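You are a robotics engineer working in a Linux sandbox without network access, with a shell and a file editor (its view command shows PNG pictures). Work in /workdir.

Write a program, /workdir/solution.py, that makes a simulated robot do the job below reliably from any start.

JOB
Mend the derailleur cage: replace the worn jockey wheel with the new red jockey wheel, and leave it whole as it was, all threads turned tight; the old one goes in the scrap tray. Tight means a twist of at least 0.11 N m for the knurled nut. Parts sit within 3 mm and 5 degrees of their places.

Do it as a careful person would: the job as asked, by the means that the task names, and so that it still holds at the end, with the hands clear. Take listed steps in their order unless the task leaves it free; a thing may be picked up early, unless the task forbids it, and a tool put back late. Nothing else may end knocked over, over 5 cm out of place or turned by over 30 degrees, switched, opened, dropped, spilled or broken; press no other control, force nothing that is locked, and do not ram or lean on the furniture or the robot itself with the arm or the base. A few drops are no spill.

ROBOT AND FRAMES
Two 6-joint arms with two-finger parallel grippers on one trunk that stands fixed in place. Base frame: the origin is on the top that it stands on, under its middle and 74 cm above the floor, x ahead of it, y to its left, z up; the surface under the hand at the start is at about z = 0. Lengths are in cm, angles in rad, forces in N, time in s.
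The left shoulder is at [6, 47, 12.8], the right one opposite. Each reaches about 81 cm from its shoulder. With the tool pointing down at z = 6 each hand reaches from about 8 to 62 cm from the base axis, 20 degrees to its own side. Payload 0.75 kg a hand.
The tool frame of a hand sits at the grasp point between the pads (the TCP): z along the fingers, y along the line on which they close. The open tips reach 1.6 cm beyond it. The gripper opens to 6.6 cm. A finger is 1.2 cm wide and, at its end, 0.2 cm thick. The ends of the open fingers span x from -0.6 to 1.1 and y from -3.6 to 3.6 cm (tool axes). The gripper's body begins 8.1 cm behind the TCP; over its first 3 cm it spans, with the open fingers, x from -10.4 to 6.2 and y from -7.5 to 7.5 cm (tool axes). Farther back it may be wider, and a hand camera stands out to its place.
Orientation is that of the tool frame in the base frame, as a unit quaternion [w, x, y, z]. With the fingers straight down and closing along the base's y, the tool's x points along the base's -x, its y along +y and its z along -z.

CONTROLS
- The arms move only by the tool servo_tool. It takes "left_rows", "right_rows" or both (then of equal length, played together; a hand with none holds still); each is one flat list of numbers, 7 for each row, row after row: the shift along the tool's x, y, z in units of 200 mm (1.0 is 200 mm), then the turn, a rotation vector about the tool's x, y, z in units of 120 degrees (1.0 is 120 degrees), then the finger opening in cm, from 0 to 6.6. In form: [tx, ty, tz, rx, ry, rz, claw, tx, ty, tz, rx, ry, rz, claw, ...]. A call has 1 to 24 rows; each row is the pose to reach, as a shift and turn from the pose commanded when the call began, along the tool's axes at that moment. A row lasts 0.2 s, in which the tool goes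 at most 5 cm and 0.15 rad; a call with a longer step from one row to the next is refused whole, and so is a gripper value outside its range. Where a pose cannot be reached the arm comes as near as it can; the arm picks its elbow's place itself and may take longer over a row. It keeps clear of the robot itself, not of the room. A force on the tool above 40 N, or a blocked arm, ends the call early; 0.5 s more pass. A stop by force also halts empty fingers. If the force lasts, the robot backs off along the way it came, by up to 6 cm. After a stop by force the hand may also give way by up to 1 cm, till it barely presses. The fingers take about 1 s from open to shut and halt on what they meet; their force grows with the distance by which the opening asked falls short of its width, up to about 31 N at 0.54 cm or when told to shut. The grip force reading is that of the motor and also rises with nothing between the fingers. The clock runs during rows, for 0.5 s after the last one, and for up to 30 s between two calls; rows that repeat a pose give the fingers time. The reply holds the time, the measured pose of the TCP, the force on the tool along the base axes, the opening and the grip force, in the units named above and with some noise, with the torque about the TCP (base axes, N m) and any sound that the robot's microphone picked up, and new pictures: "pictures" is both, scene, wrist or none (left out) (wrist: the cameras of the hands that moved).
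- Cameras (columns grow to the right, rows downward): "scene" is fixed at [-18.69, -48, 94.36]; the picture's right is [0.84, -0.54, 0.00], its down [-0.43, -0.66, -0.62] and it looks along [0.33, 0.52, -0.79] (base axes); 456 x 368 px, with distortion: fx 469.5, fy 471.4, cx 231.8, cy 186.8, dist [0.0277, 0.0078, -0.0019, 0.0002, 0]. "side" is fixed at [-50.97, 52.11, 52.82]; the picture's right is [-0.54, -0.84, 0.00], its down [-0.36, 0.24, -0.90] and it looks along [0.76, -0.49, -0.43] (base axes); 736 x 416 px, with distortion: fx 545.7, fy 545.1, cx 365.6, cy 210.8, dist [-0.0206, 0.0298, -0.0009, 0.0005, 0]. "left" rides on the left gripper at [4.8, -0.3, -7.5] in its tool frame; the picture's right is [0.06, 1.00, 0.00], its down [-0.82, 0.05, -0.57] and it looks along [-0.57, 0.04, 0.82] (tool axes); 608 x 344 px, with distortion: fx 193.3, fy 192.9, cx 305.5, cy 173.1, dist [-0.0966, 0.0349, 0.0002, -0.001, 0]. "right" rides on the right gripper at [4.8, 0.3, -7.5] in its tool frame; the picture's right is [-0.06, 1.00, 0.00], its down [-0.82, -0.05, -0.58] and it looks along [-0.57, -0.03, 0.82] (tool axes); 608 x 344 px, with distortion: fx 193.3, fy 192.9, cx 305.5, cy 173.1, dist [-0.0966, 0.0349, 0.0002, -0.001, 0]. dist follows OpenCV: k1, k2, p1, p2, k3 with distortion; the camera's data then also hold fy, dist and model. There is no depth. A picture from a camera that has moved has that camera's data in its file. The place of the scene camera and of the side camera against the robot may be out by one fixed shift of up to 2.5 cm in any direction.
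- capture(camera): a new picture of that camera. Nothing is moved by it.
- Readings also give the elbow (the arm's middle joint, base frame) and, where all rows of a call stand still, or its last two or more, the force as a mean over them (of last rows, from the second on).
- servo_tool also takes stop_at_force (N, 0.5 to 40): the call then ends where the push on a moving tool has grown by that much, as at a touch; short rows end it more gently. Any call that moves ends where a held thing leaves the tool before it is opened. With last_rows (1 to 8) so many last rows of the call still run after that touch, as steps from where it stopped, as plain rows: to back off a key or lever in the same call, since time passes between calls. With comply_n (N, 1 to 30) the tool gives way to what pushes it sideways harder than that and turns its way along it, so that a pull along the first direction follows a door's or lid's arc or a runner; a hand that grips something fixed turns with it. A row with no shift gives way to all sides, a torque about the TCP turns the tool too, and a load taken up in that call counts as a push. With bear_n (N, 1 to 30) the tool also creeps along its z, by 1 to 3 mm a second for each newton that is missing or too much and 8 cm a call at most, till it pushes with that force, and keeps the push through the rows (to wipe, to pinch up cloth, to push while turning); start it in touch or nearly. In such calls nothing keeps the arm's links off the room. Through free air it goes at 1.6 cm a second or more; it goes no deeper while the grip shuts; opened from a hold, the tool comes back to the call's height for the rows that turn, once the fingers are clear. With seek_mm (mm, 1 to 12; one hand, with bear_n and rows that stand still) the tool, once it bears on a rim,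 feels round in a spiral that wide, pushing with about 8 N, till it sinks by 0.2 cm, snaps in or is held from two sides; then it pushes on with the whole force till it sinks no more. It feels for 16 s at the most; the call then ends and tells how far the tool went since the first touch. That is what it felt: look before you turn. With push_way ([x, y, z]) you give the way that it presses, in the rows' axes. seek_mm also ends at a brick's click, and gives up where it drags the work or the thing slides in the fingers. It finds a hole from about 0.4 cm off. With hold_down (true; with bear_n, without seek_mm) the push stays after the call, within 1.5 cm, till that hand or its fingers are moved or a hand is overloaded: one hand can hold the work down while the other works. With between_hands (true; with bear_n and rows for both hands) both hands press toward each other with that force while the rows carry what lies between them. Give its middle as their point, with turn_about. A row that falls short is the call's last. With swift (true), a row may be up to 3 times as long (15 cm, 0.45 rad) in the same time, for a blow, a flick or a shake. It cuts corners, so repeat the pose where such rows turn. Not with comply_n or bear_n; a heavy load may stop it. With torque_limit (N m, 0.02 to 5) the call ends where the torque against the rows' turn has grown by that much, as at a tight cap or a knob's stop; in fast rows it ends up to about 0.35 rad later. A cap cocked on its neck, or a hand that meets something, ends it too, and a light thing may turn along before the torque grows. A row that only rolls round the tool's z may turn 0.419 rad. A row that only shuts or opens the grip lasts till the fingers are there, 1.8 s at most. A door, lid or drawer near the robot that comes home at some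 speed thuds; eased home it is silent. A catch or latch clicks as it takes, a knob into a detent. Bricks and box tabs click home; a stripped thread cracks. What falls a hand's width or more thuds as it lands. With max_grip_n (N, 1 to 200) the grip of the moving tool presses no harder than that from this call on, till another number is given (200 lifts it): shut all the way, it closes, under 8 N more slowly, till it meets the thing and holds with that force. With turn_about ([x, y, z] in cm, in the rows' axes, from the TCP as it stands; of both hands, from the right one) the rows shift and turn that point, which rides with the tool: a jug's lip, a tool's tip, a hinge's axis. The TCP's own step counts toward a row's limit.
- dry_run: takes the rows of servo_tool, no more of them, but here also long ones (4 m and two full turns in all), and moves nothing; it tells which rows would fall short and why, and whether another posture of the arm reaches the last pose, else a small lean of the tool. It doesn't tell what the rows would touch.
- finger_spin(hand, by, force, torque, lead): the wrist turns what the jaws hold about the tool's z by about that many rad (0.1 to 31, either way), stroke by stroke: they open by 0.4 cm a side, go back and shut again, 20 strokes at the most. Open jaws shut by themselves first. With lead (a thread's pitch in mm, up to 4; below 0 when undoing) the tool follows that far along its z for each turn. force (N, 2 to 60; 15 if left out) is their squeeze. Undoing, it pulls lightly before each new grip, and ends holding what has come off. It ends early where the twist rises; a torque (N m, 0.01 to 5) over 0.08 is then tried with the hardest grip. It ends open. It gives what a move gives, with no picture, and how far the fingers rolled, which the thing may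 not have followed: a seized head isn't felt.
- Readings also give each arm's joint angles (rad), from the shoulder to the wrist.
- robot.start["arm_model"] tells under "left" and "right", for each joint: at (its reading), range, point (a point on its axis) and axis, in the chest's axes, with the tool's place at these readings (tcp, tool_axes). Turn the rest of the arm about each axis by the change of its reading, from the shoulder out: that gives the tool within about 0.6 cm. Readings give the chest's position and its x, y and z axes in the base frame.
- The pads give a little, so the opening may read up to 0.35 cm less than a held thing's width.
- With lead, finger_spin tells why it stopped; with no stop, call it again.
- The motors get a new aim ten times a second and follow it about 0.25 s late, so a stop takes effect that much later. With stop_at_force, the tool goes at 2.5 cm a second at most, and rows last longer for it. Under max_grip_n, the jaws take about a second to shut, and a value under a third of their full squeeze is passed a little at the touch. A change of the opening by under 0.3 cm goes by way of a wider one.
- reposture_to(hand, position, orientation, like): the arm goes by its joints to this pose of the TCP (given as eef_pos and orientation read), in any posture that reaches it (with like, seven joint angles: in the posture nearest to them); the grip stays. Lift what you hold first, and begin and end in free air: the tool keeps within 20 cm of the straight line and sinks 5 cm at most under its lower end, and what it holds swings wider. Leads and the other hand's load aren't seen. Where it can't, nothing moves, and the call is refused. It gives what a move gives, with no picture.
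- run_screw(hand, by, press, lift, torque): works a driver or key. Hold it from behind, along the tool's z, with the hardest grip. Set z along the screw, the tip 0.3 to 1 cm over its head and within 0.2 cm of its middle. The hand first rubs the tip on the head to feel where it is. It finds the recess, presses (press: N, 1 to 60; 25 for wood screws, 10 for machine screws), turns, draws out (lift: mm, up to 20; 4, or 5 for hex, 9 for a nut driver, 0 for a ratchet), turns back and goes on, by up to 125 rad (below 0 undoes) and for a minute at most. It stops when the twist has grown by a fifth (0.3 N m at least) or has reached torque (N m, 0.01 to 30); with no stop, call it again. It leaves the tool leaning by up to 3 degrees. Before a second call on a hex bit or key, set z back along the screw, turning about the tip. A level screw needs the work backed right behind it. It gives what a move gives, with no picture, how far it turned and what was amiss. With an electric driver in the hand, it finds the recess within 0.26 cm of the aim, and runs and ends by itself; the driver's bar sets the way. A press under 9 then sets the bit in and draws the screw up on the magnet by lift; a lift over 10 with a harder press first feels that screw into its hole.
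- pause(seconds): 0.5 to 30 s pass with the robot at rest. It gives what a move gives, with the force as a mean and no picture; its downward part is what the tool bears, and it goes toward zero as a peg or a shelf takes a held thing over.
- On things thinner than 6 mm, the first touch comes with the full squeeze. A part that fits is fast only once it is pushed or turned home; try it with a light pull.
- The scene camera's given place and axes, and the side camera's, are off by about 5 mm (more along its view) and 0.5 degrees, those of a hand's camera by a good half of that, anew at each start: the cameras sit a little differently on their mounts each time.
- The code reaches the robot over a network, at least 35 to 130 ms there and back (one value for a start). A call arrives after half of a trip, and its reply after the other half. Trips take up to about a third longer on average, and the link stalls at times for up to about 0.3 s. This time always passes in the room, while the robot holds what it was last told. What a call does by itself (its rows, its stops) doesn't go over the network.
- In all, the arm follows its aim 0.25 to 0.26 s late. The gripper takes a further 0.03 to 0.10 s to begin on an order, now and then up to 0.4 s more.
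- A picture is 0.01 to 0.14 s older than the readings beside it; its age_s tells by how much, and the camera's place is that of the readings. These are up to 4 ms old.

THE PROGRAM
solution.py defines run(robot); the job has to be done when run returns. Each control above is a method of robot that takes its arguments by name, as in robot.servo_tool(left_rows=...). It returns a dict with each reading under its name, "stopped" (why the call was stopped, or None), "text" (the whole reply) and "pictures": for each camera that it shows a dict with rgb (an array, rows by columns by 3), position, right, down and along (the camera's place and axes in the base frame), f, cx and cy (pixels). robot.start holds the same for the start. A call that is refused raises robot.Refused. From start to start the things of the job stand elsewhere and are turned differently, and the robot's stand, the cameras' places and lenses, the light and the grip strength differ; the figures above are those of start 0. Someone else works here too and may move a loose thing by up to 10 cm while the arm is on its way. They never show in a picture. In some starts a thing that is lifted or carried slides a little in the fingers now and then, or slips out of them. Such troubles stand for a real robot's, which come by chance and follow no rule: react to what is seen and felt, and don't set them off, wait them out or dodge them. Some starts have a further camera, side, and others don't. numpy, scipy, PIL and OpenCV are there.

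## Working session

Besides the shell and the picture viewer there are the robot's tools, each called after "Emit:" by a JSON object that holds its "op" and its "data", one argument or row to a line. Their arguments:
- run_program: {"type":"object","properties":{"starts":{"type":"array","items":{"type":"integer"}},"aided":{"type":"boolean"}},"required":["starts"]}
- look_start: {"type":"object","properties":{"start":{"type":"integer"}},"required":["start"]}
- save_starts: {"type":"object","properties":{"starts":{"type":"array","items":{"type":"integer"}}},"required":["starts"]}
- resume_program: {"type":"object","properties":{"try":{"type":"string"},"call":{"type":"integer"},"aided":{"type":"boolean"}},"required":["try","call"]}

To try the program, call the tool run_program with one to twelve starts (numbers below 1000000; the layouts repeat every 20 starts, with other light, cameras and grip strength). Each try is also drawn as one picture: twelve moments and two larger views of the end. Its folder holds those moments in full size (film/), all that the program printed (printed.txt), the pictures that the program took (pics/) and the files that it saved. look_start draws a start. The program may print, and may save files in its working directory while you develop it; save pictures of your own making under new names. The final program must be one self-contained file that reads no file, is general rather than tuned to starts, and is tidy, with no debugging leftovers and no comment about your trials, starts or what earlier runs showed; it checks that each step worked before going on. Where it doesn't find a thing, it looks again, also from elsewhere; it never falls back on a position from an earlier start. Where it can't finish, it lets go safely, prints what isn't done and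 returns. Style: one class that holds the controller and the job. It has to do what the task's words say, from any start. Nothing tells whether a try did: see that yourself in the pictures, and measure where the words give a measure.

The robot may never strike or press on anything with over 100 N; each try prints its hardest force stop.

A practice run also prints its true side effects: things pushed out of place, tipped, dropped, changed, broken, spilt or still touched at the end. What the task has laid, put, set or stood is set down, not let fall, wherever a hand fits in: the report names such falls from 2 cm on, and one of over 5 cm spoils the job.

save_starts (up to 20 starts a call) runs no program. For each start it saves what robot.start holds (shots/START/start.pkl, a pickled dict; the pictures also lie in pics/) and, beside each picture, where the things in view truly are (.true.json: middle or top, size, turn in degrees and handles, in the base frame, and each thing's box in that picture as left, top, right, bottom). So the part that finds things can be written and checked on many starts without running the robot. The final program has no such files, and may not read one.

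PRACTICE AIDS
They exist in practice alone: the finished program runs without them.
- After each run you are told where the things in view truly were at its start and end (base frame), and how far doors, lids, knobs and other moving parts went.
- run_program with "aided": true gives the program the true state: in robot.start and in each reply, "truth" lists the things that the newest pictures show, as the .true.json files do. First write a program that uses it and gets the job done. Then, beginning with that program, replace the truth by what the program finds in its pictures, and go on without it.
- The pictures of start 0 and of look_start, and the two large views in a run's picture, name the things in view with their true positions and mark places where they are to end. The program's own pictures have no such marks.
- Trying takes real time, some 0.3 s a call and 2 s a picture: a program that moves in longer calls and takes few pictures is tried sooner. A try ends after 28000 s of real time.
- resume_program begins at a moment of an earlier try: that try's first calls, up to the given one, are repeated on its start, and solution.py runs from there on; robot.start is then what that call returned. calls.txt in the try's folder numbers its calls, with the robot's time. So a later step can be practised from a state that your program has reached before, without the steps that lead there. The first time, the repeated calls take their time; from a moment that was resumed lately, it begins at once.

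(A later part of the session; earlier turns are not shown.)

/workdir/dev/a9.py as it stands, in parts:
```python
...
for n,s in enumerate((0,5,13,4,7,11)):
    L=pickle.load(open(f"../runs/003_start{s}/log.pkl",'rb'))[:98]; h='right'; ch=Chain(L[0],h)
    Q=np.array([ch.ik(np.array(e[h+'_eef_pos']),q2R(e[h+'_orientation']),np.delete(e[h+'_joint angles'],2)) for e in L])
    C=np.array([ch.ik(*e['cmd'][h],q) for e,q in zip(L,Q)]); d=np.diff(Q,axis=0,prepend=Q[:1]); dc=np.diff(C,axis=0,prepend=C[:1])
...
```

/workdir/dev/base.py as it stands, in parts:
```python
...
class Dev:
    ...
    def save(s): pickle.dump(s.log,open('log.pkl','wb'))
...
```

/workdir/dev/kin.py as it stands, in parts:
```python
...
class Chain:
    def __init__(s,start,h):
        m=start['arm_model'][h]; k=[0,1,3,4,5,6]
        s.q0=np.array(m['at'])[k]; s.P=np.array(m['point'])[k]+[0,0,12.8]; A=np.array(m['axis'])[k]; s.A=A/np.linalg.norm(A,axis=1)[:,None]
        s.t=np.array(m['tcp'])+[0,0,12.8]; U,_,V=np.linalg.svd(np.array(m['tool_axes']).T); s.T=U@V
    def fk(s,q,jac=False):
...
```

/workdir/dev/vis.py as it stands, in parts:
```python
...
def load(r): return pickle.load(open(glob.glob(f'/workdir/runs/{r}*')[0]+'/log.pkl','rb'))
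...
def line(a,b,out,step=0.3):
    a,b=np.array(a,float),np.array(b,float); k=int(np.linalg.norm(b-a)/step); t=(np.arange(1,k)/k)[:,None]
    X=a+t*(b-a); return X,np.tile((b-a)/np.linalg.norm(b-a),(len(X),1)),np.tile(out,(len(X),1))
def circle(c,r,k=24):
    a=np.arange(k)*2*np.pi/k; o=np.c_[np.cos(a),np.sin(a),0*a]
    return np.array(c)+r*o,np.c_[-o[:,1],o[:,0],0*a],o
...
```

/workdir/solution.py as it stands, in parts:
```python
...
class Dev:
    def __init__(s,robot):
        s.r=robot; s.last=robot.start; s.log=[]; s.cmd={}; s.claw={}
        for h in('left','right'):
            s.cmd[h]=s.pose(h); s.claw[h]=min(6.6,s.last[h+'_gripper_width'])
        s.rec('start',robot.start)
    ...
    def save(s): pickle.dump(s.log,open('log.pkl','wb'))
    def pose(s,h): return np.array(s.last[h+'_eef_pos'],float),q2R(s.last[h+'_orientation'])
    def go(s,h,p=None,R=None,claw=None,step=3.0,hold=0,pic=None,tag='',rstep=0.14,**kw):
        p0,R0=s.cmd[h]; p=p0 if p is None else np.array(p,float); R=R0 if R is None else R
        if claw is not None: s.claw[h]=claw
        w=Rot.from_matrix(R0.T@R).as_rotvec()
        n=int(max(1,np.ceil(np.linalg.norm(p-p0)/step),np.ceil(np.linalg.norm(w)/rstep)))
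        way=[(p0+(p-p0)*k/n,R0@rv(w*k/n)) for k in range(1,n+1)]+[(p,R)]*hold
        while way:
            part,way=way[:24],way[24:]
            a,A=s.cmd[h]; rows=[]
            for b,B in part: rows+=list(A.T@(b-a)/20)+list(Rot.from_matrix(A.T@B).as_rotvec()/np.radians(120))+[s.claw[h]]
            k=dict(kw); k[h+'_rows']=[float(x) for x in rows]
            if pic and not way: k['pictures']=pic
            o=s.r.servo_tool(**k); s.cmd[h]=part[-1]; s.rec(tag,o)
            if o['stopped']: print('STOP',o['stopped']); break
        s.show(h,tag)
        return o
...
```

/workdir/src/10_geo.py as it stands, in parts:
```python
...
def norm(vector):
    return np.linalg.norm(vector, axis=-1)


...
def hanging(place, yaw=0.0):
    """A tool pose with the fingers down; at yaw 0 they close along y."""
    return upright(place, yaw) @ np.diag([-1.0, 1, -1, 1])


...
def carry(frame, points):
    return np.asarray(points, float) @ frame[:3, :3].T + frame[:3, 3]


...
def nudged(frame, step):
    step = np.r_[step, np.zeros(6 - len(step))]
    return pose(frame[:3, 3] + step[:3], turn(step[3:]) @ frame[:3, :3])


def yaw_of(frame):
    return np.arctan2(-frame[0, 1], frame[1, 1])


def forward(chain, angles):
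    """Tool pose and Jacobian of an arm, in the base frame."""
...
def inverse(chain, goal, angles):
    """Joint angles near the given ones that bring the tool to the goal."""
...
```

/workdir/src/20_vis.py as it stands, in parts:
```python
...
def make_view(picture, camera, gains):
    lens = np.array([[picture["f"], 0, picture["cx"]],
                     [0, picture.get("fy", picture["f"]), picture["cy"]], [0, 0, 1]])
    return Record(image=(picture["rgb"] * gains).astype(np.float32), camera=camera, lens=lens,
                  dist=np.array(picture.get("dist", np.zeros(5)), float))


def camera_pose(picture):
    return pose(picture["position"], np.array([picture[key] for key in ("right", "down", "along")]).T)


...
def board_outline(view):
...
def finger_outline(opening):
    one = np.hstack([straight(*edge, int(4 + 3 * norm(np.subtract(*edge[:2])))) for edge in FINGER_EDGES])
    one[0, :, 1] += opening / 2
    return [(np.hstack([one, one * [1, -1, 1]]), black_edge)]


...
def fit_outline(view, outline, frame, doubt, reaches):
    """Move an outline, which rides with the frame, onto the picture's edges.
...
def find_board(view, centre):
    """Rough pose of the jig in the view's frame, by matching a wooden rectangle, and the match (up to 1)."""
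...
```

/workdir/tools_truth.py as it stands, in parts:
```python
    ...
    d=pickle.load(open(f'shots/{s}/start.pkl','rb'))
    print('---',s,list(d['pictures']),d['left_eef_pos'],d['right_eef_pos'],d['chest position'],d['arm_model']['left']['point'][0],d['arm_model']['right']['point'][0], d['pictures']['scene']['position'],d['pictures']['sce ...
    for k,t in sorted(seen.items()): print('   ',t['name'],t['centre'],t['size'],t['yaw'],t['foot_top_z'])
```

```bash
cd /workdir && cat > src/30_ctl.py <<'E'


class Unfinished(Exception):
    """A step could not be done."""


class CageMender:
    """Drives both arms through the repair."""

    def __init__(self, robot):
        self.robot = robot
        self.reply = robot.start
        self.right, self.left = self.make_arm("right"), self.make_arm("left")

    # ------------------------------------------------------------ arms

    def make_arm(self, name):
        model = self.reply["arm_model"][name]
        chest = pose(self.reply["chest position"], np.array(self.reply["chest axes"]).T)
        axes = np.array(model["axis"])[JOINTS] @ chest[:3, :3].T
        chain = Record(angles=np.array(model["at"])[JOINTS], points=carry(chest, model["point"])[JOINTS],
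                       axes=axes / norm(axes)[:, None], tool=chest @ pose(model["tcp"], np.array(model["tool_axes"]).T))
        arm = Record(name=name, chain=chain, base=np.eye(4), offsets=np.zeros(6), lag=np.zeros(6),
                     claw=OPEN, sightings=[])
        picture = self.robot.capture(camera=name)["pictures"][name]
        black = picture["rgb"][-30:, np.r_[30:100, -100:-30]].mean((0, 1))
        arm.gains = black.mean() / black
        arm.mount = inv(self.read_tool(arm)) @ camera_pose(picture)
        arm.finger_fits = [Record(frame=arm.mount, information=np.diag(np.repeat([0.4, 0.007], 3) ** -2.0))]
        return arm

    def read(self, arm, key):
        return np.array(self.reply[f"{arm.name}_{key}"], float)

    def read_tool(self, arm):
        axes = Rotation.from_quat(np.roll(self.read(arm, "orientation"), -1)).as_matrix()
        return pose(self.read(arm, "eef_pos"), axes)

    def angles(self, arm):
        return inverse(arm.chain, self.read_tool(arm), self.read(arm, "joint angles")[JOINTS])

    def tool(self, arm):
        """Where the tool truly is, as far as the calibration knows."""
        return arm.base @ forward(arm.chain, self.angles(arm) + arm.offsets)[0]

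    def move(self, arm, goal, claw=None, stride=3.0, rest=1, **options):
        """Go straight to the goal, leading each joint by its sag and friction. False if stopped."""
        arm.claw = arm.claw if claw is None else claw
        chain, start, angles = arm.chain, self.tool(arm), self.angles(arm)
        way = gap(start, goal)
        count = int(max(norm(way[:3]) / stride, norm(way[3:]) / 0.11)) + 1
        aims = [angles + sag(chain, angles) + arm.lag]
        for k in range(1, count + 1):
            ahead = inverse(chain, inv(arm.base) @ nudged(start, way * k / count), angles + arm.offsets) - arm.offsets
            arm.lag = np.clip(arm.lag + 4 * (ahead - angles), -FRICTION, FRICTION)
            angles = ahead
            aims.append(angles + sag(chain, angles) + arm.lag)
        aims += aims[-1:] * rest
        for first in range(0, len(aims) - 1, 24):
            origin, *rows = [forward(chain, aim)[0] for aim in aims[first:first + 25]]
            if not self.servo(arm, [gap(np.eye(4), inv(origin) @ row) for row in rows], **options):
                return False
        arm.lag = np.clip(arm.lag + angles - self.angles(arm), -FRICTION, FRICTION)
        return True

    def servo(self, arm, steps, **options):
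        rows = [float(value) for step in steps for value in (*step[:3] / 20, *step[3:] / np.radians(120), arm.claw)]
        self.reply = self.robot.servo_tool(**{f"{arm.name}_rows": rows}, **options)
        return not self.reply["stopped"]

    def settle(self, arm, goal, within=0.05, tries=12):
        """Correct the tool's place until it rests on the goal."""
        for _ in range(tries):
            miss = gap(self.tool(arm), goal)
            if max(norm(miss[:2]), abs(miss[2]), 3 * norm(miss[3:])) < within:
                return True
            self.move(arm, goal)
        return False

    def fingers(self, arm, claw, **options):
        arm.claw = claw
        self.servo(arm, np.zeros((3, 6)), **options)
        return float(self.read(arm, "gripper_width"))

    # ------------------------------------------------------------ calibration

    def look(self, arm):
        picture = self.robot.capture(camera=arm.name)["pictures"][arm.name]
        return make_view(picture, self.tool(arm) @ arm.mount, arm.gains)

    def sight_fingers(self, arm, view):
        """Learn how the camera sits on the hand from the outline of the empty fingers."""
        own = Record(**{**vars(view), "camera": arm.mount})
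        outline = finger_outline(float(self.read(arm, "gripper_width")))
        fit = fit_outline(own, outline, arm.mount, np.repeat([0.4, 0.007], 3), (30, 20, 12, 8, 4, 2, 2))
        if fit.count > 60 and fit.share > 0.8:
            arm.finger_fits.append(Record(frame=arm.mount @ inv(fit.frame) @ arm.mount, information=fit.information))

    def sight_board(self, arm, view, reaches=(6, 3, 2)):
        """Fix the camera's pose by the jig's board and refine the calibration with it."""
        for stage in (reaches, (2, 2)):
            fit = fit_outline(view, board_outline(view), view.camera, np.repeat([2.0, 0.1], 3), stage)
            view.camera = view.camera @ inv(fit.frame) @ view.camera
        good = fit.count > 90 and fit.share > 0.8
        if good:
            blur = inv(fit.information + 1e-3 * np.eye(6)) + np.diag(np.repeat([0.015, 0.001], 3) ** 2)
            arm.sightings.append(Record(angles=self.angles(arm), frame=view.camera, information=inv(blur)))
            self.calibrate(arm)
        view.camera = self.tool(arm) @ arm.mount
        return good

    def calibrate(self, arm):
        """Fit the joints' zero errors, the base's pose and the camera's mount to all sightings."""
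        def lever(offset):
            matrix = np.eye(6)
            matrix[:3, 3:] = np.cross(np.eye(3), offset).T
            return matrix

        for _ in range(4):
            level = np.r_[0, 0, arm.base[2, 3], np.cross(UP, arm.base[:3, 2])]
            doubt = np.array([0.05] * 6 + [5, 5, 0.5, 0.02, 0.02, 0.3])
            terms = [(np.eye(18)[:12], -np.r_[arm.offsets, level], np.diag(doubt ** -2))]
            terms += [(np.eye(18)[12:], gap(arm.mount, fit.frame), fit.information) for fit in arm.finger_fits]
            for sighting in arm.sightings:
                tool, jacobian = forward(arm.chain, sighting.angles + arm.offsets)
                tool = arm.base @ tool
                camera = tool @ arm.mount
                slopes = np.c_[lever(camera[:3, 3] - tool[:3, 3]) @ np.kron(np.eye(2), arm.base[:3, :3]) @ jacobian,
                               lever(camera[:3, 3] - arm.base[:3, 3]), np.kron(np.eye(2), tool[:3, :3])]
                terms.append((slopes, gap(camera, sighting.frame), sighting.information))
            step = np.linalg.solve(sum(slopes.T @ weight @ slopes for slopes, _, weight in terms),
                                   sum(slopes.T @ weight @ miss for slopes, miss, weight in terms))
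            arm.offsets = arm.offsets + step[:6]
            arm.base, arm.mount = nudged(arm.base, step[6:12]), nudged(arm.mount, step[12:])
            if norm(step) < 0.1:
                break

    def find_jig(self, arm):
        """Find the jig with this hand's camera; from then on the arm works in the jig frame."""
        middle = (self.left.chain.points[0] + self.right.chain.points[0]) / 2 * [1, 1, 0] + [8, 0, 0]
        fixed = [make_view(picture, camera_pose(picture), 1.0)
                 for name, picture in self.robot.start["pictures"].items() if name in ("scene", "side")]
        guesses = sorted((find_board(view, middle) for view in fixed), key=lambda guess: -guess[1])
        spots = [jig[:3, 3] for jig, _ in guesses if norm(jig[:3, 3] - middle) < 15]
        side = np.sign(arm.chain.points[0, 1])
        for spot in spots + [middle + [0, side * y, 0] for y in (0, 12, -6)]:
            self.move(arm, hanging([max(spot[0], middle[0] - 2), spot[1] + 4 * side, 17]), OPEN, rest=2)
            view = self.look(arm)
            self.sight_fingers(arm, view)
            arm.base = inv(find_board(view, spot)[0])
            view.camera = self.tool(arm) @ arm.mount
            if self.sight_board(arm, view, (25, 25, 15, 8, 4)):
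                return
            arm.base = np.eye(4)
        raise Unfinished("the derailleur's jig was not found")

    def get_bearings(self, arm):
        """Calibrate an arm by looking at the jig from several sides."""
        place = self.tool(arm)[:3, 3]
        self.move(arm, hanging([20, place[1], max(place[2], 27)]))
        self.move(arm, hanging([18, np.clip(place[1], -25, 25), 25]))
        self.find_jig(arm)
        side = np.sign(arm.chain.points[0, 1])
        for x, y, z, yaw, claw in ((0, 2, 12, 0, 4.5), (0, -4, 12, 0.3, OPEN), (1, 4, 12, -0.8, 3.0), (2, 9, 12, -1.5, OPEN),
                                   (2, 3, 16, -1.5, 4.5), (0, 9, 12, -0.4, OPEN)):
            self.move(arm, hanging([x, side * y, z], side * yaw), claw, rest=3)
            view = self.look(arm)
            self.sight_fingers(arm, view)
            self.sight_board(arm, view, (25, 15, 8, 4))
        if len(arm.sightings) < 4 or len(arm.finger_fits) < 3:
            raise Unfinished(f"the {arm.name} hand could not be calibrated")
E
cat > src/90_dev.py <<'E'


# ======== development wrapper
import pickle, time, traceback
np.set_printoptions(precision=2, suppress=True, linewidth=220)
LOG = []
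def out(*a): print(*a, file=open('out.txt', 'a'))
class Proxy:
    def __init__(s, r): s._r = r; s.start = r.start; s.Refused = r.Refused; s.job = None; LOG.append(dict(r.start, tag='start', fn='start'))
    def __getattr__(s, n):
        f = getattr(s._r, n)
        def call(**k):
            o = f(**k); st = [x.name for x in traceback.extract_stack()[:-1]]; st = st[len(st) - st[::-1].index('run'):]
            e = dict(o, tag='/'.join(x for x in st if x not in ('servo', 'experiment')), fn=n, args=k); LOG.append(e); j = s.job
            h = k.get('hand') or k.get('camera') or ('left' if 'left_rows' in k else 'right' if 'right_rows' in k else s.h); s.h = h
            if j and h in ('left', 'right'):
                a = getattr(j, h); old = j.reply
                if 't' in o and h + '_eef_pos' in o: j.reply = o
                T = j.tool(a); e.update(tool=T, camera=T @ a.mount, gains=a.gains, hand=h, lag=a.lag.copy(), q=j.angles(a), w=float(j.read(a, 'gripper_width')))
                if n != 'capture':
                    extra = [l for l in o['text'].split('\n') if not l.startswith(('left', 'right', 'chest', 't:'))]
                    out(len(LOG) - 1, e['tag'][-40:], h[0], o.get('t'), T[:3, 3], 'tilt', np.degrees(T[:2, 2]).round(1), 'yaw %.0f' % np.degrees(yaw_of(T)), 'F', j.read(a, 'contact_force'), 'Mz', j.read(a, 'moment')[2],
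                        'w', e['w'], 'g', j.read(a, 'gripper_force'), {x: y for x, y in k.items() if 'rows' not in x} or '', o['stopped'] or '', *extra)
                else: out(len(LOG) - 1, 'PIC', e['tag'][-40:])
                j.reply = old
            return o
        return call
def truth(*names):
    for e in LOG[::-1]:
        if e.get('truth') and e.get('pictures'):
            return [(t['name'], t['centre'], t['yaw'], t['tilt']) for t in e['truth'] if 'centre' in t and any(n in t['name'] for n in names)]
def run(robot):
    p = Proxy(robot); t0 = time.process_time()
    try:
        p.job = j = CageMender(p)
        experiment(j) if 'experiment' in globals() else j.run()
    except Exception:
        traceback.print_exc(); out(traceback.format_exc())
    finally:
        print('calls', len(LOG), 'pics', sum(bool(e.get('pictures')) for e in LOG), 'cpu %.0f' % (time.process_time() - t0))
        pickle.dump(LOG, open('log.pkl', 'wb'))
E
cat > dev/x1.py <<'E'
def experiment(j):
    a = j.right; j.get_bearings(a)
    out('cal', len(a.sightings), len(a.finger_fits), np.degrees(a.offsets), inv(a.base)[:3, 3], a.mount[:3, 3])
    for k, s in enumerate(STUDS):
        yaw = 0.6
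        G = hanging(s + UP * 11, yaw); j.move(a, G, 3.0); j.settle(a, G); out('board', j.sight_board(a, j.look(a)))
        G = hanging(s + UP * (7.3 + TIP), yaw); j.move(a, G, stride=0.5); out('settled', j.settle(a, G)); j.look(a)
        for n in range(6):
            j.reply = j.robot.finger_spin(hand='right', by=-6.28, lead=-1.25, force=20); j.look(a); out(truth('nut'))
            if j.read(a, 'gripper_width') < 2.1: break
        a.claw = 0; a.lag *= 0
        j.move(a, nudged(j.tool(a), UP * 3), stride=0.5); j.look(a); out(truth('nut'))
        G = hanging([5.5, -5 + 4 * k, 12], 0); j.move(a, G); j.look(a)
        G = hanging([5.5, -5 + 4 * k, 1.4 + .2 + TIP + .5], 0); j.move(a, G); j.settle(a, G); j.look(a)
        for n in range(5): G = nudged(G, -UP * .2); j.move(a, G)
        j.fingers(a, 3.0); j.move(a, nudged(G, UP * 3)); j.look(a); out(truth('nut')); j.move(a, nudged(G, UP * 9))
E
cat > mk.sh <<'E'
#!/bin/bash
# mk.sh [experiment]  -> dev build
cd /workdir; cat src/[1-8]*.py src/90_dev.py ${1:+dev/$1.py} > solution.py; python3 -m py_compile solution.py
E
chmod +x mk.sh; ./mk.sh x1
```

```text
(no output)
```

Emit:
{"op": "run_program", "data": {
  "starts": [0],
  "aided": true
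}}

```text
start 0: the program ran to its end; ended at 538 s after 138 calls; force stops 0; side effects: none; picture: runs/006_start0/film.png
truly, at the start (base frame, cm): red jockey wheel middle [12.0, 4.2, 5.4], turned -90.0 degrees; bearing seal middle [12.0, 4.2, 6.0], turned -90.0 degrees; red jockey wheel middle [10.4, -23.2, 2.2], turned -62.0 degrees; bearing seal middle [12.0, -4.2, 6.0], turned -90.0 degrees; cage plate middle [12.0, 0.0, 7.3], turned -90.0 degrees; knurled nut middle [12.0, 4.2, 7.7], turned -90.0 degrees; knurled nut middle [12.0, -4.2, 7.7], turned -90.0 degrees; worn jockey wheel middle [12.0, -4.2, 5.4], turned -90.0 degrees; scrap tray top [12.0, 28.0, 0.4], turned -90.0 degrees; oil can middle [49.8, 43.0, 9.3], turned -104.0 degrees; masking tape middle [52.2, -43.0, 1.3], turned -76.0 degrees; scrap tray middle [12.0, 28.0, 1.5], turned -90.0 degrees; leaflet middle [43.2, -1.1, 13.3], turned -88.0 degrees; wheel rest middle [10.4, -23.2, 0.9], turned -62.0 degrees
truly, at the end (base frame, cm): red jockey wheel middle [12.0, 4.2, 5.4], turned -90.0 degrees; bearing seal middle [12.0, 4.2, 6.0], turned -90.0 degrees; red jockey wheel middle [10.4, -23.2, 2.2], turned -62.0 degrees; bearing seal middle [12.0, -4.2, 6.0], turned -90.0 degrees; cage plate middle [12.0, 0.0, 7.3], turned -90.0 degrees; knurled nut middle [12.0, 4.2, 8.2], turned -89.0 degrees; knurled nut middle [12.0, -4.2, 8.1], turned -106.0 degrees; worn jockey wheel middle [12.0, -4.2, 5.4], turned -90.0 degrees; scrap tray top [12.0, 28.0, 0.4], turned -90.0 degrees; oil can middle [49.8, 43.0, 9.3], turned -104.0 degrees; scrap tray middle [12.0, 28.0, 1.5], turned -90.0 degrees; wheel rest middle [10.4, -23.2, 0.9], turned -62.0 degrees; leaflet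 middle [43.2, -1.1, 13.3], turned -88.0 degrees
calls 139 pics 34 cpu 5
```

```bash
cd /workdir && head -85 runs/006_start0/out.txt | cut -c1-420
```

```text
3 get_bearings/move r 2.4 [ 19.96 -47.02  27.16] tilt [ 0.1 -0.1] yaw -0 F [ 1.4 -0.4  1.3] Mz 0.04 w 6.6 g 0.0  
4 get_bearings/move r 4.8 [ 18.07 -24.96  24.68] tilt [-0.7 -0.1] yaw 0 F [-1.2 -1.8 -2.4] Mz 0.03 w 6.6 g 0.2  
5 get_bearings/find_jig/move r 7.8 [11.97 -1.41 17.22] tilt [0.  0.3] yaw -0 F [-0.2 -4.2 -1. ] Mz 0.07 w 6.6 g 0.0  
6 PIC get_bearings/find_jig/look
7 get_bearings/move r 9.8 [-0.08 -1.99 11.95] tilt [-0.  -0.1] yaw -1 F [0.4 1.3 0.1] Mz 0.02 w 4.5 g 0.0  
8 PIC get_bearings/look
9 get_bearings/move r 11.8 [-0.12  4.03 11.94] tilt [-0.3  0.1] yaw -17 F [-0.5 -5.9 -1.4] Mz 0.08 w 6.6 g 0.0  
10 PIC get_bearings/look
11 get_bearings/move r 15.6 [ 1.12 -3.81 11.82] tilt [ 0.  -0.4] yaw 45 F [-0.6  4.4  0.1] Mz -0.06 w 3.0 g 0.0  
12 PIC get_bearings/look
13 get_bearings/move r 18.3 [ 2.09 -9.23 12.04] tilt [-0.2  0.1] yaw 86 F [ 0.9  3.8 -0.1] Mz -0.05 w 6.6 g 0.1  
14 PIC get_bearings/look
15 get_bearings/move r 20.3 [ 1.95 -3.07 15.99] tilt [-0.2  0.2] yaw 86 F [-0.7 -4.2 -0.7] Mz -0.01 w 4.5 g 0.0  
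16 PIC get_bearings/look
17 get_bearings/move r 23.7 [ 0.13 -9.08 12.13] tilt [ 0.4 -0. ] yaw 23 F [1.3 2.8 1.1] Mz 0.03 w 6.6 g 0.0  
18 PIC get_bearings/look
cal 7 8 [ 0.   -1.05  0.56 -2.72  0.99  0.18] [12.49 -0.38  0.09] [ 4.56  0.25 -7.07]
19 move r 25.1 [-0.1  -4.4  11.19] tilt [-0.1  0. ] yaw 34 F [-0.1 -3.5  0.8] Mz 0.01 w 3.0 g 0.0  
20 settle/move r 26.1 [-0.05 -4.16 10.96] tilt [0.1 0.1] yaw 35 F [-0.1 -3.5 -0.2] Mz 0.01 w 3.0 g 0.1  
21 settle/move r 27.1 [ 0.09 -4.01 11.01] tilt [-0.  0.] yaw 34 F [-0.4 -1.2 -0.4] Mz -0.01 w 3.0 g 0.1  
22 settle/move r 28.1 [ 0.09 -4.12 10.78] tilt [-0.  -0.1] yaw 34 F [0.9 5.7 0.2] Mz -0.04 w 3.0 g 0.0  
23 settle/move r 29.1 [ 0.01 -4.19 10.91] tilt [-0.2 -0.1] yaw 34 F [ 0.2  3.6 -0.7] Mz 0.0 w 3.0 g 0.1  
24 settle/move r 30.0 [-0.03 -4.2  11.  ] tilt [ 0.1 -0. ] yaw 34 F [ 0.7  3.5 -0.7] Mz 0.01 w 3.0 g 0.1  
25 PIC look
board True
26 move r 31.9 [ 0.1  -4.04  9.23] tilt [0.1 0.3] yaw 35 F [1.  0.1 1. ] Mz -0.03 w 3.0 g 0.0  
27 settle/move r 32.9 [-0.04 -4.22  8.8 ] tilt [-0.3  0.1] yaw 34 F [0.1 0.7 1.1] Mz 0.04 w 3.0 g 0.1  
28 settle/move r 33.9 [ 0.01 -4.21  8.79] tilt [ 0.1 -0.1] yaw 34 F [ 0.4 -1.9  0.8] Mz 0.0 w 3.0 g 0.1  
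29 settle/move r 34.9 [ 0.01 -4.14  8.83] tilt [0.2 0. ] yaw 34 F [ 0.4 -0.1 -1.3] Mz -0.03 w 3.0 g 0.0  
30 settle/move r 35.9 [-0.07 -4.15  8.93] tilt [-0.3  0.2] yaw 34 F [ 0.5  2.6 -0.9] Mz -0.05 w 3.0 g 0.1  
31 settle/move r 36.9 [ 0.05 -4.2   8.92] tilt [-0.  0.] yaw 35 F [ 0.3  1.4 -0.6] Mz 0.03 w 3.0 g 0.0  
32 settle/move r 37.9 [-0.03 -4.2   8.92] tilt [-0.  0.] yaw 34 F [ 1.   0.3 -1. ] Mz 0.01 w 3.0 g 0.1  
settled True
33 PIC look
34  r 69.3 [ 0.11 -4.27  8.85] tilt [0.  0.6] yaw -147 F [-0.4 -1.7 -1.1] Mz 0.01 w 2.9 g 0.1 {'hand': 'right', 'by': -6.28, 'lead': -1.25, 'force': 20}  fingers rolled: -6.283 strokes: 4
35 PIC look
[('knurled nut', [12.0, 4.2, 7.7], -90.0, 0), ('knurled nut', [12.0, -4.2, 7.8], -116.0, 0)]
36  r 101.3 [-0.19 -4.44  8.94] tilt [-0.2  0.4] yaw -147 F [-0.7 -0.6 -0.3] Mz 0.0 w 2.91 g 0.2 {'hand': 'right', 'by': -6.28, 'lead': -1.25, 'force': 20}  fingers rolled: -6.283 strokes: 3
37 PIC look
[('knurled nut', [12.0, 4.2, 7.7], -90.0, 0), ('knurled nut', [12.0, -4.2, 7.9], -116.0, 0)]
38  r 134.1 [ 0.08 -4.28  8.83] tilt [-0.3  0.6] yaw -148 F [-0.7 -1.6  0.3] Mz -0.02 w 2.9 g 0.1 {'hand': 'right', 'by': -6.28, 'lead': -1.25, 'force': 20}  fingers rolled: -6.283 strokes: 3
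39 PIC look
[('knurled nut', [12.0, 4.2, 7.7], -90.0, 0), ('knurled nut', [12.0, -4.2, 8.0], -116.0, 0)]
40  r 171.2 [-0.04 -4.36  8.86] tilt [-1.2  0.8] yaw -149 F [-0.4 -2.6 -0.5] Mz -0.02 w 2.9 g 0.0 {'hand': 'right', 'by': -6.28, 'lead': -1.25, 'force': 20}  fingers rolled: -6.283 strokes: 3
41 PIC look
[('knurled nut', [12.0, 4.2, 7.7], -90.0, 0), ('knurled nut', [12.0, -4.2, 8.1], -112.0, 0)]
42  r 188.1 [ 0.09 -4.44  8.77] tilt [-1.1  0.9] yaw 31 F [ 0.6  1.2 -0.7] Mz -0.02 w 2.21 g 17.0 {'hand': 'right', 'by': -6.28, 'lead': -1.25, 'force': 20} the grip shut on nothing fingers rolled: 0.0 strokes: 0 stopped: the grip shut on nothing
43 PIC look
[('knurled nut', [12.0, 4.2, 7.7], -90.0, 0), ('knurled nut', [12.0, -4.2, 8.1], -109.0, 0)]
44  r 190.2 [ 0.08 -4.44  8.77] tilt [-1.1  0.9] yaw 31 F [-0.4  0.3 -1.7] Mz -0.03 w 2.21 g 18.6 {'hand': 'right', 'by': -6.28, 'lead': -1.25, 'force': 20} the jaws are shut, and hold nothing fingers rolled: 0.0 strokes: 0 stopped: the jaws are shut, and hold nothing
45 PIC look
[('knurled nut', [12.0, 4.2, 7.7], -90.0, 0), ('knurled nut', [12.0, -4.2, 8.1], -109.0, 0)]
46 move r 193.0 [-0.24 -4.46 11.75] tilt [-1.  1.] yaw 31 F [-0.9  0.8 -1. ] Mz -0.05 w 0.0 g 22.5  
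47 PIC look
[('knurled nut', [12.0, 4.2, 7.7], -90.0, 0), ('knurled nut', [12.0, -4.2, 8.1], -106.0, 0)]
48 move r 194.9 [ 5.48 -5.19 11.95] tilt [ 0.2 -0.3] yaw -0 F [-1.2 -4.1 -0.7] Mz 0.06 w 0.0 g 23.2  
49 PIC look
50 move r 196.3 [ 5.6  -4.71  3.81] tilt [ 0.1 -0.2] yaw -0 F [-0.2  0.7  1.5] Mz -0.03 w 0.0 g 22.8  
51 settle/move r 197.3 [ 5.42 -5.21  3.17] tilt [-0.1 -0.4] yaw -0 F [ 0.8  4.4 -0.9] Mz -0.02 w 0.0 g 22.5  
52 settle/move r 198.3 [ 5.44 -5.23  3.5 ] tilt [-0.2 -0.1] yaw -0 F [-0.8  1.3 -1.3] Mz -0.02 w 0.0 g 23.0  
53 settle/move r 199.3 [ 5.52 -5.06  3.72] tilt [-0.1  0.1] yaw -0 F [-1.6 -2.9 -0.7] Mz -0.02 w 0.0 g 22.3  
54 settle/move r 200.3 [ 5.56 -5.    3.9 ] tilt [ 0.3 -0.2] yaw -0 F [-0.7 -2.7 -0.6] Mz 0.02 w 0.0 g 22.6  
55 settle/move r 201.2 [ 5.44 -4.96  3.82] tilt [-0.1  0.2] yaw 0 F [0.  1.1 0.5] Mz -0.04 w 0.0 g 22.7  
56 settle/move r 202.2 [ 5.55 -5.05  3.64] tilt [-0.2 -0.2] yaw 0 F [0.2 0.  0.8] Mz 0.02 w 0.0 g 22.4  
57 settle/move r 203.2 [ 5.54 -4.95  3.62] tilt [0.4 0.1] yaw -1 F [1.2 1.2 0. ] Mz 0.02 w 0.0 g 23.1  
58 settle/move r 204.2 [ 5.48 -4.98  3.62] tilt [-0.2  0.2] yaw 0 F [ 0.9  2.9 -0.1] Mz -0.04 w 0.0 g 23.1  
59 settle/move r 205.2 [ 5.55 -5.09  3.65] tilt [-0.1 -0.3] yaw -0 F [ 0.1  0.1 -1.6] Mz 0.02 w 0.0 g 23.3  
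60 settle/move r 206.1 [ 5.47 -4.96  3.67] tilt [0.3 0.1] yaw 0 F [ 0.5  2.7 -0.9] Mz -0.03 w 0.0 g 22.5  
61 settle/move r 207.1 [ 5.52 -5.05  3.69] tilt [-0.2 -0.1] yaw 0 F [-0.5 -1.  -1.3] Mz -0.02 w 0.0 g 23.0  
62 PIC look
63 move r 208.2 [ 5.54 -4.93  3.72] tilt [0.3 0.1] yaw 0 F [ 0.3 -0.2  0.1] Mz 0.01 w 0.0 g 22.6  
64 move r 209.2 [ 5.48 -4.92  3.39] tilt [0.  0.4] yaw -0 F [0.5 0.9 1.1] Mz 0.06 w 0.0 g 23.4  
65 move r 210.1 [ 5.48 -5.01  3.12] tilt [-0.1  0.1] yaw 0 F [-1.3  0.6  6.1] Mz 0.03 w 0.0 g 23.0  
66 move r 211.1 [ 5.48 -5.01  3.12] tilt [-0.1  0.1] yaw 0 F [-0.3 -2.2 10.3] Mz 0.08 w 0.0 g 22.9  
67 move r 212.1 [ 5.47 -5.01  3.12] tilt [ 0.3 -0. ] yaw -0 F [-2.1 -3.8 17.5] Mz 0.11 w 0.0 g 22.0  
68 fingers r 213.7 [ 5.57 -5.54  3.14] tilt [ 0.3 -0.7] yaw -0 F [ -3.4 -12.6  20.9] Mz 0.11 w 2.77 g 0.1  
69 move r 214.7 [ 5.6  -4.62  4.9 ] tilt [0.2 0.3] yaw 0 F [-0.6 -0.3 -2.6] Mz -0.03 w 3.0 g 0.1  
70 PIC look
[('knurled nut', [12.0, 4.2, 7.7], -90.0, 0), ('knurled nut', [12.0, -4.2, 8.1], -106.0, 0)]
71 move r 216.1 [ 5.35 -4.85 11.86] tilt [0.2 0.3] yaw 0 F [ 0.4 -0.1 -1.4] Mz 0.06 w 3.0 g 0.0  
72 move r 218.1 [-0.39  4.28 11.32] tilt [-0.1  0.1] yaw 35 F [-0.6 -5.8 -1.4] Mz -0.03 w 3.0 g 0.0  
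73 settle/move r 219.2 [-0.11  4.37 11.01] tilt [-0.2  0.3] yaw 35 F [-0.3  1.2  1.6] Mz -0.03 w 3.0 g 0.0  
74 settle/move r 220.2 [ 0.04  4.22 10.84] tilt [0.3 0.1] yaw 34 F [0.5 2.5 0.3] Mz 0.01 w 3.0 g 0.1  
75 settle/move r 221.1 [-0.    4.12 10.93] tilt [ 0.  -0.3] yaw 34 F [-0.3 -4.3 -1.6] Mz -0.05 w 3.0 g 0.1  
76 settle/move r 222.3 [-0.08  4.34 11.17] tilt [-0.3  0.3] yaw 34 F [ 0.2  1.  -1.2] Mz 0.0 w 3.0 g 0.1  
```

```bash
cd /workdir && grep -A1 -E "lead|nut" runs/006_start0/out.txt | grep -E "lead|nut" | tail -14 | cut -c1-300; cat > v/m.py <<'E'
import sys,pickle,cv2,numpy as np,glob
# usage: m.py run cols scale x0,y0,x1,y1 idx...
run,cols,sc,box=sys.argv[1:5]; idx=[int(a) for a in sys.argv[5:]]
L=pickle.load(open(glob.glob(f'/workdir/runs/{run}' if '_start' in run else f'/workdir/runs/{run}*')[0]+'/log.pkl','rb')); cols=int(cols); sc=float(sc)
if not idx: idx=[i for i,e in enumerate(L) if i and e.get('pictures')]
ims=[]
for i in idx:
    while not L[i].get('pictures'): i-=1
    im=list(L[i]['pictures'].values())[0]['rgb'][...,::-1]
    if box!='-':
        x0,y0,x1,y1=map(int,box.split(',')); im=im[y0:y1,x0:x1]
    im=cv2.resize(im,None,fx=sc,fy=sc,interpolation=cv2.INTER_CUBIC)
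    if ims: im=cv2.resize(im,ims[0].shape[1::-1])
    cv2.putText(im,f"{i} {L[i]['tag'][-30:]}",(3,14),0,0.45,(0,255,255),1); ims.append(im)
while len(ims)%cols: ims.append(ims[0]*0)
cv2.imwrite('/workdir/v/a.png',np.vstack([np.hstack(ims[i:i+cols]) for i in range(0,len(ims),cols)]))
E
python3 v/m.py 006 3 3 220,60,390,190 25 33 41 43 47 62
```

```text
100  r 295.9 [-0.15  4.11  8.86] tilt [-0.1 -0.8] yaw -148 F [-0.7 -1.4 -0.8] Mz 0.01 w 2.92 g 0.1 {'hand': 'right', 'by': -6.28, 'lead': -1.25, 'force': 20}  fingers rolled: -6.283 strokes: 6
[('knurled nut', [12.0, 4.2, 7.8], -120.0, 0), ('knurled nut', [12.0, -4.2, 8.1], -106.0, 0)]
102  r 339.6 [-0.07  4.13  8.86] tilt [ 0.  -1.1] yaw -149 F [ 0.3 -1.  -0.1] Mz -0.01 w 2.92 g 0.1 {'hand': 'right', 'by': -6.28, 'lead': -1.25, 'force': 20}  fingers rolled: -6.283 strokes: 4
[('knurled nut', [12.0, 4.2, 7.9], -120.0, 0), ('knurled nut', [12.0, -4.2, 8.1], -106.0, 0)]
104  r 372.2 [-0.08  4.11  8.87] tilt [ 0. -1.] yaw -150 F [-0.8 -2.1 -0.1] Mz -0.01 w 2.91 g 0.0 {'hand': 'right', 'by': -6.28, 'lead': -1.25, 'force': 20}  fingers rolled: -6.283 strokes: 3
[('knurled nut', [12.0, 4.2, 8.0], -119.0, 0), ('knurled nut', [12.0, -4.2, 8.1], -106.0, 0)]
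106  r 409.9 [0.08 4.23 8.96] tilt [ 0.6 -0.9] yaw -152 F [-0.4  0.2 -0.3] Mz -0.01 w 4.9 g 0.1 {'hand': 'right', 'by': -6.28, 'lead': -1.25, 'force': 20}  fingers rolled: -6.283 strokes: 3
[('knurled nut', [12.0, 4.2, 8.0], -121.0, 0), ('knurled nut', [12.0, -4.2, 8.1], -106.0, 0)]
108  r 491.0 [-0.76  4.78  9.49] tilt [1.1 0.4] yaw -166 F [ 0.1 10.3  2.1] Mz 0.1 w 6.45 g 0.1 {'hand': 'right', 'by': -6.28, 'lead': -1.25, 'force': 20}  fingers rolled: -6.283 strokes: 3
[('knurled nut', [12.0, 4.2, 8.1], -123.0, 0), ('knurled nut', [12.0, -4.2, 8.1], -106.0, 0)]
110  r 516.2 [-0.31  3.68  8.82] tilt [ 1.2 -2.5] yaw -100 F [ 1.8 -1.3 -1.8] Mz 0.02 w 2.17 g 17.4 {'hand': 'right', 'by': -6.28, 'lead': -1.25, 'force': 20} the grip shut on nothing fingers rolled: -0.698 strokes: 1 stopped: the grip shut on nothing
[('knurled nut', [12.0, 4.2, 8.2], -89.0, 0), ('knurled nut', [12.0, -4.2, 8.1], -106.0, 0)]
[('knurled nut', [12.0, 4.2, 8.2], -89.0, 0), ('knurled nut', [12.0, -4.2, 8.1], -106.0, 0)]
[('knurled nut', [12.0, 4.2, 8.2], -89.0, 0), ('knurled nut', [12.0, -4.2, 8.1], -106.0, 0)]
```

View /workdir/v/a.png

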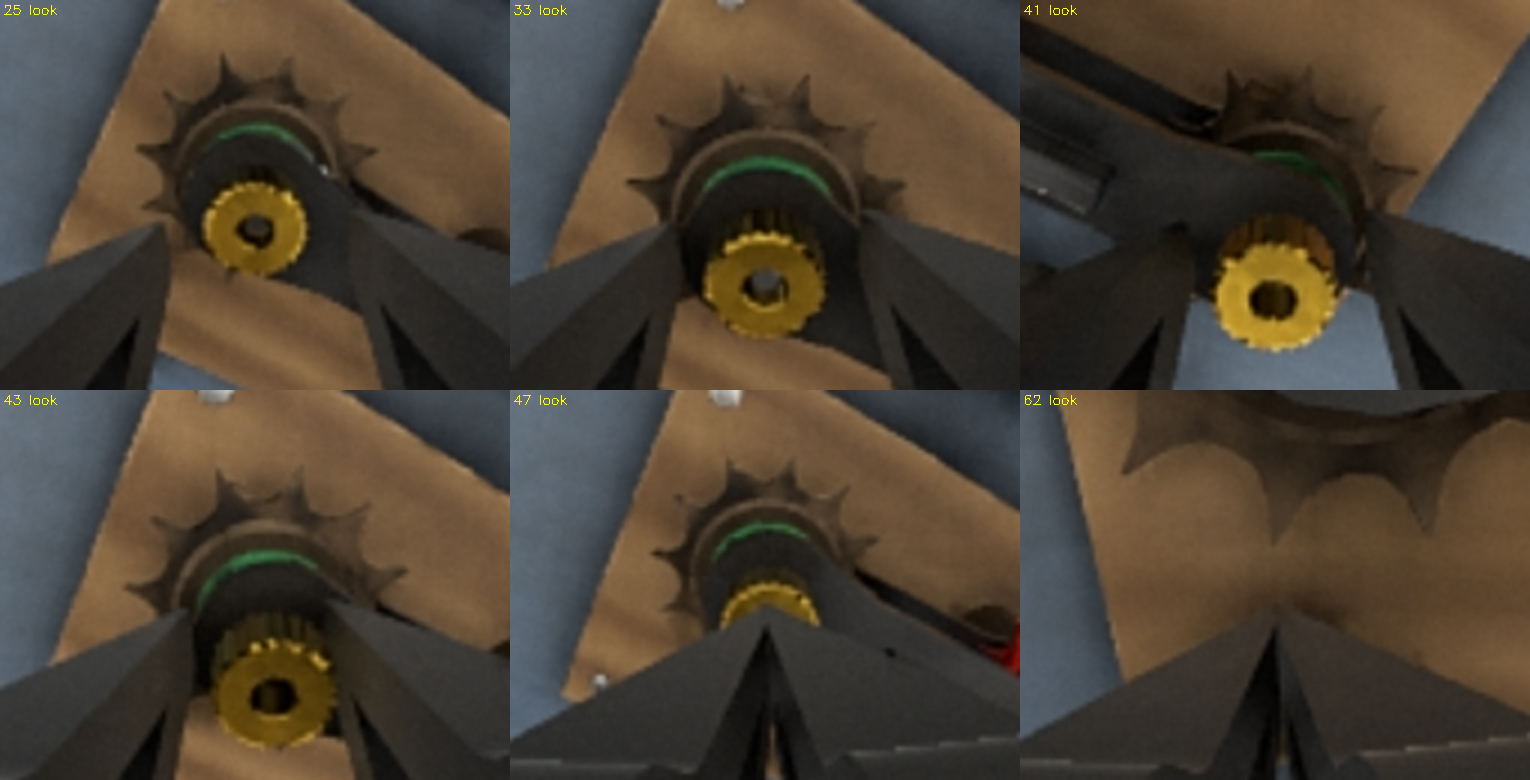

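```bash
cd /workdir && cat > dev/x2.py <<'E'
def experiment(j):
    a = j.right; place = j.tool(a)[:3, 3]
    j.move(a, hanging([20, place[1], 27])); j.move(a, hanging([12, -3, 13], .5), 3.0, rest=5)
    q0 = j.angles(a) + sag(a.chain, j.angles(a)); cur = q0 + a.lag; rng = np.random.default_rng(0); D = []
    d = np.zeros(6)
    for n in range(240):
        d = 0.7 * d + rng.normal(size=6) * FRICTION * (0.9 if n % 40 < 20 else 0.4)
        step = gap(np.eye(4), inv(forward(a.chain, cur)[0]) @ forward(a.chain, q0 + d)[0]); cur = q0 + d
        j.servo(a, [step] * (1 if n < 80 else 2 if n < 160 else 5))
        D.append(np.r_[cur - sag(a.chain, cur), j.angles(a), forward(a.chain, cur)[1].T @ np.r_[j.read(a, 'contact_force') / 100, j.read(a, 'moment')]])
    np.save('D.npy', D)
E
./mk.sh x2
```

```text
(no output)
```

Emit:
{"op": "run_program", "data": {
  "starts": [0,221],
  "aided": true
}}

```text
start 0: the program ran to its end; ended at 274 s after 244 calls; force stops 0; side effects: none; picture: runs/007_start0/film.png
truly, at the start (base frame, cm): red jockey wheel middle [12.0, 4.2, 5.4], turned -90.0 degrees; bearing seal middle [12.0, 4.2, 6.0], turned -90.0 degrees; red jockey wheel middle [10.4, -23.2, 2.2], turned -62.0 degrees; bearing seal middle [12.0, -4.2, 6.0], turned -90.0 degrees; cage plate middle [12.0, 0.0, 7.3], turned -90.0 degrees; knurled nut middle [12.0, 4.2, 7.7], turned -90.0 degrees; knurled nut middle [12.0, -4.2, 7.7], turned -90.0 degrees; worn jockey wheel middle [12.0, -4.2, 5.4], turned -90.0 degrees; scrap tray top [12.0, 28.0, 0.4], turned -90.0 degrees; oil can middle [49.8, 43.0, 9.3], turned -104.0 degrees; masking tape middle [52.2, -43.0, 1.3], turned -76.0 degrees; scrap tray middle [12.0, 28.0, 1.5], turned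 -90.0 degrees; leaflet middle [43.2, -1.1, 13.3], turned -88.0 degrees; wheel rest middle [10.4, -23.2, 0.9], turned -62.0 degrees
truly, at the end (base frame, cm): red jockey wheel middle [12.0, 4.2, 5.4], turned -90.0 degrees; bearing seal middle [12.0, 4.2, 6.0], turned -90.0 degrees; red jockey wheel middle [10.4, -23.2, 2.2], turned -62.0 degrees; bearing seal middle [12.0, -4.2, 6.0], turned -90.0 degrees; cage plate middle [12.0, 0.0, 7.3], turned -90.0 degrees; knurled nut middle [12.0, 4.2, 7.7], turned -90.0 degrees; knurled nut middle [12.0, -4.2, 7.7], turned -90.0 degrees; worn jockey wheel middle [12.0, -4.2, 5.4], turned -90.0 degrees; scrap tray top [12.0, 28.0, 0.4], turned -90.0 degrees; oil can middle [49.8, 43.0, 9.3], turned -104.0 degrees; wheel rest middle [10.4, -23.2, 0.9], turned -62.0 degrees; leaflet middle [43.2, -1.1, 13.3], turned -88.0 degrees; scrap tray middle [12.0, 28.0, 1.5], turned -90.0 degrees
calls 245 pics 3 cpu 2

start 221: the program ran to its end; ended at 289 s after 244 calls; force stops 0; side effects: none; picture: runs/007_start221/film.png
truly, at the start (base frame, cm): red jockey wheel middle [12.0, 4.2, 5.4], turned -90.0 degrees; bearing seal middle [12.0, 4.2, 6.0], turned -90.0 degrees; red jockey wheel middle [15.0, -22.1, 2.2], turned -119.0 degrees; bearing seal middle [12.0, -4.2, 6.0], turned -90.0 degrees; dust cover middle [12.0, -4.2, 6.4], turned -90.0 degrees; cage plate middle [12.0, 0.0, 7.3], turned -90.0 degrees; knurled nut middle [12.0, 4.2, 7.7], turned -90.0 degrees; knurled nut middle [12.0, -4.2, 7.7], turned -90.0 degrees; worn jockey wheel middle [12.0, -4.2, 5.4], turned -90.0 degrees; scrap tray top [12.0, 28.0, 0.4], turned -90.0 degrees; masking tape middle [52.2, -43.0, 1.3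], turned -76.0 degrees; scrap tray middle [12.0, 28.0, 1.5], turned -90.0 degrees; leaflet middle [41.9, -10.5, 13.3], turned -77.0 degrees; oil can middle [49.8, 43.0, 9.3], turned -104.0 degrees; wheel rest middle [15.0, -22.1, 0.9], turned -119.0 degrees
truly, at the end (base frame, cm): red jockey wheel middle [12.0, 4.2, 5.4], turned -90.0 degrees; bearing seal middle [12.0, 4.2, 6.0], turned -90.0 degrees; red jockey wheel middle [15.0, -22.1, 2.2], turned -119.0 degrees; bearing seal middle [12.0, -4.2, 6.0], turned -90.0 degrees; dust cover middle [12.0, -4.2, 6.4], turned -90.0 degrees; cage plate middle [12.0, 0.0, 7.3], turned -90.0 degrees; knurled nut middle [12.0, 4.2, 7.7], turned -90.0 degrees; knurled nut middle [12.0, -4.2, 7.7], turned -90.0 degrees; worn jockey wheel middle [12.0, -4.2, 5.4], turned -90.0 degrees; scrap tray top [12.0, 28.0, 0.4], turned -90.0 degrees; wheel rest middle [15.0, -22.1, 0.9], turned -119.0 degrees; leaflet middle [41.9, -10.5, 13.3], turned -77.0 degrees; scrap tray middle [12.0, 28.0, 1.5], turned -90.0 degrees; oil can middle [49.8, 43.0, 9.3], turned -104.0 degrees
calls 245 pics 3 cpu 2
```

```bash
cd /workdir && cat > v/sc.py <<'E'
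import numpy as np,cv2
def scat(x,y,c=None,title='',S=250,lim=None):
    im=np.full((S,S,3),255,'u1'); x=np.array(x);y=np.array(y)
    lx,ly=(lim,lim) if lim else (abs(x).max(),abs(y).max())
    cv2.line(im,(S//2,0),(S//2,S),(200,)*3); cv2.line(im,(0,S//2),(S,S//2),(200,)*3); cv2.rectangle(im,(0,0),(S-1,S-1),(0,0,0))
    for i,(a,b) in enumerate(zip(x,y)): cv2.circle(im,(int(S/2+a/lx*S*.48),int(S/2-b/ly*S*.48)),1,[(0,0,255),(0,150,0),(255,0,0)][0 if c is None else c[i]],-1)
    cv2.putText(im,title+' %.3g %.3g'%(lx,ly),(4,12),0,.4,(0,0,0)); return im
E
python3 - <<'E'
import sys; sys.path.insert(0,'v')
from sc import *
R=[]
for s in(0,221):
    D=np.load(f'runs/007_start{s}/D.npy'); C,Q,T=D[:,:6]*1e3,D[:,6:12]*1e3,D[:,12:]; C=C-(C-Q).mean(0); c=np.arange(1,240)//80
    R.append(np.hstack([scat(C[1:,j]-Q[:-1,j],Q[1:,j]-Q[:-1,j],c,f'j{j} pre-lag vs move') for j in range(6)]))
    R.append(np.hstack([scat(C[1:,j]-Q[1:,j],T[1:,j],c,f'j{j} lag vs torque') for j in range(6)]))
cv2.imwrite('v/a.png',np.vstack(R))
E
```

```text
(no output)
```

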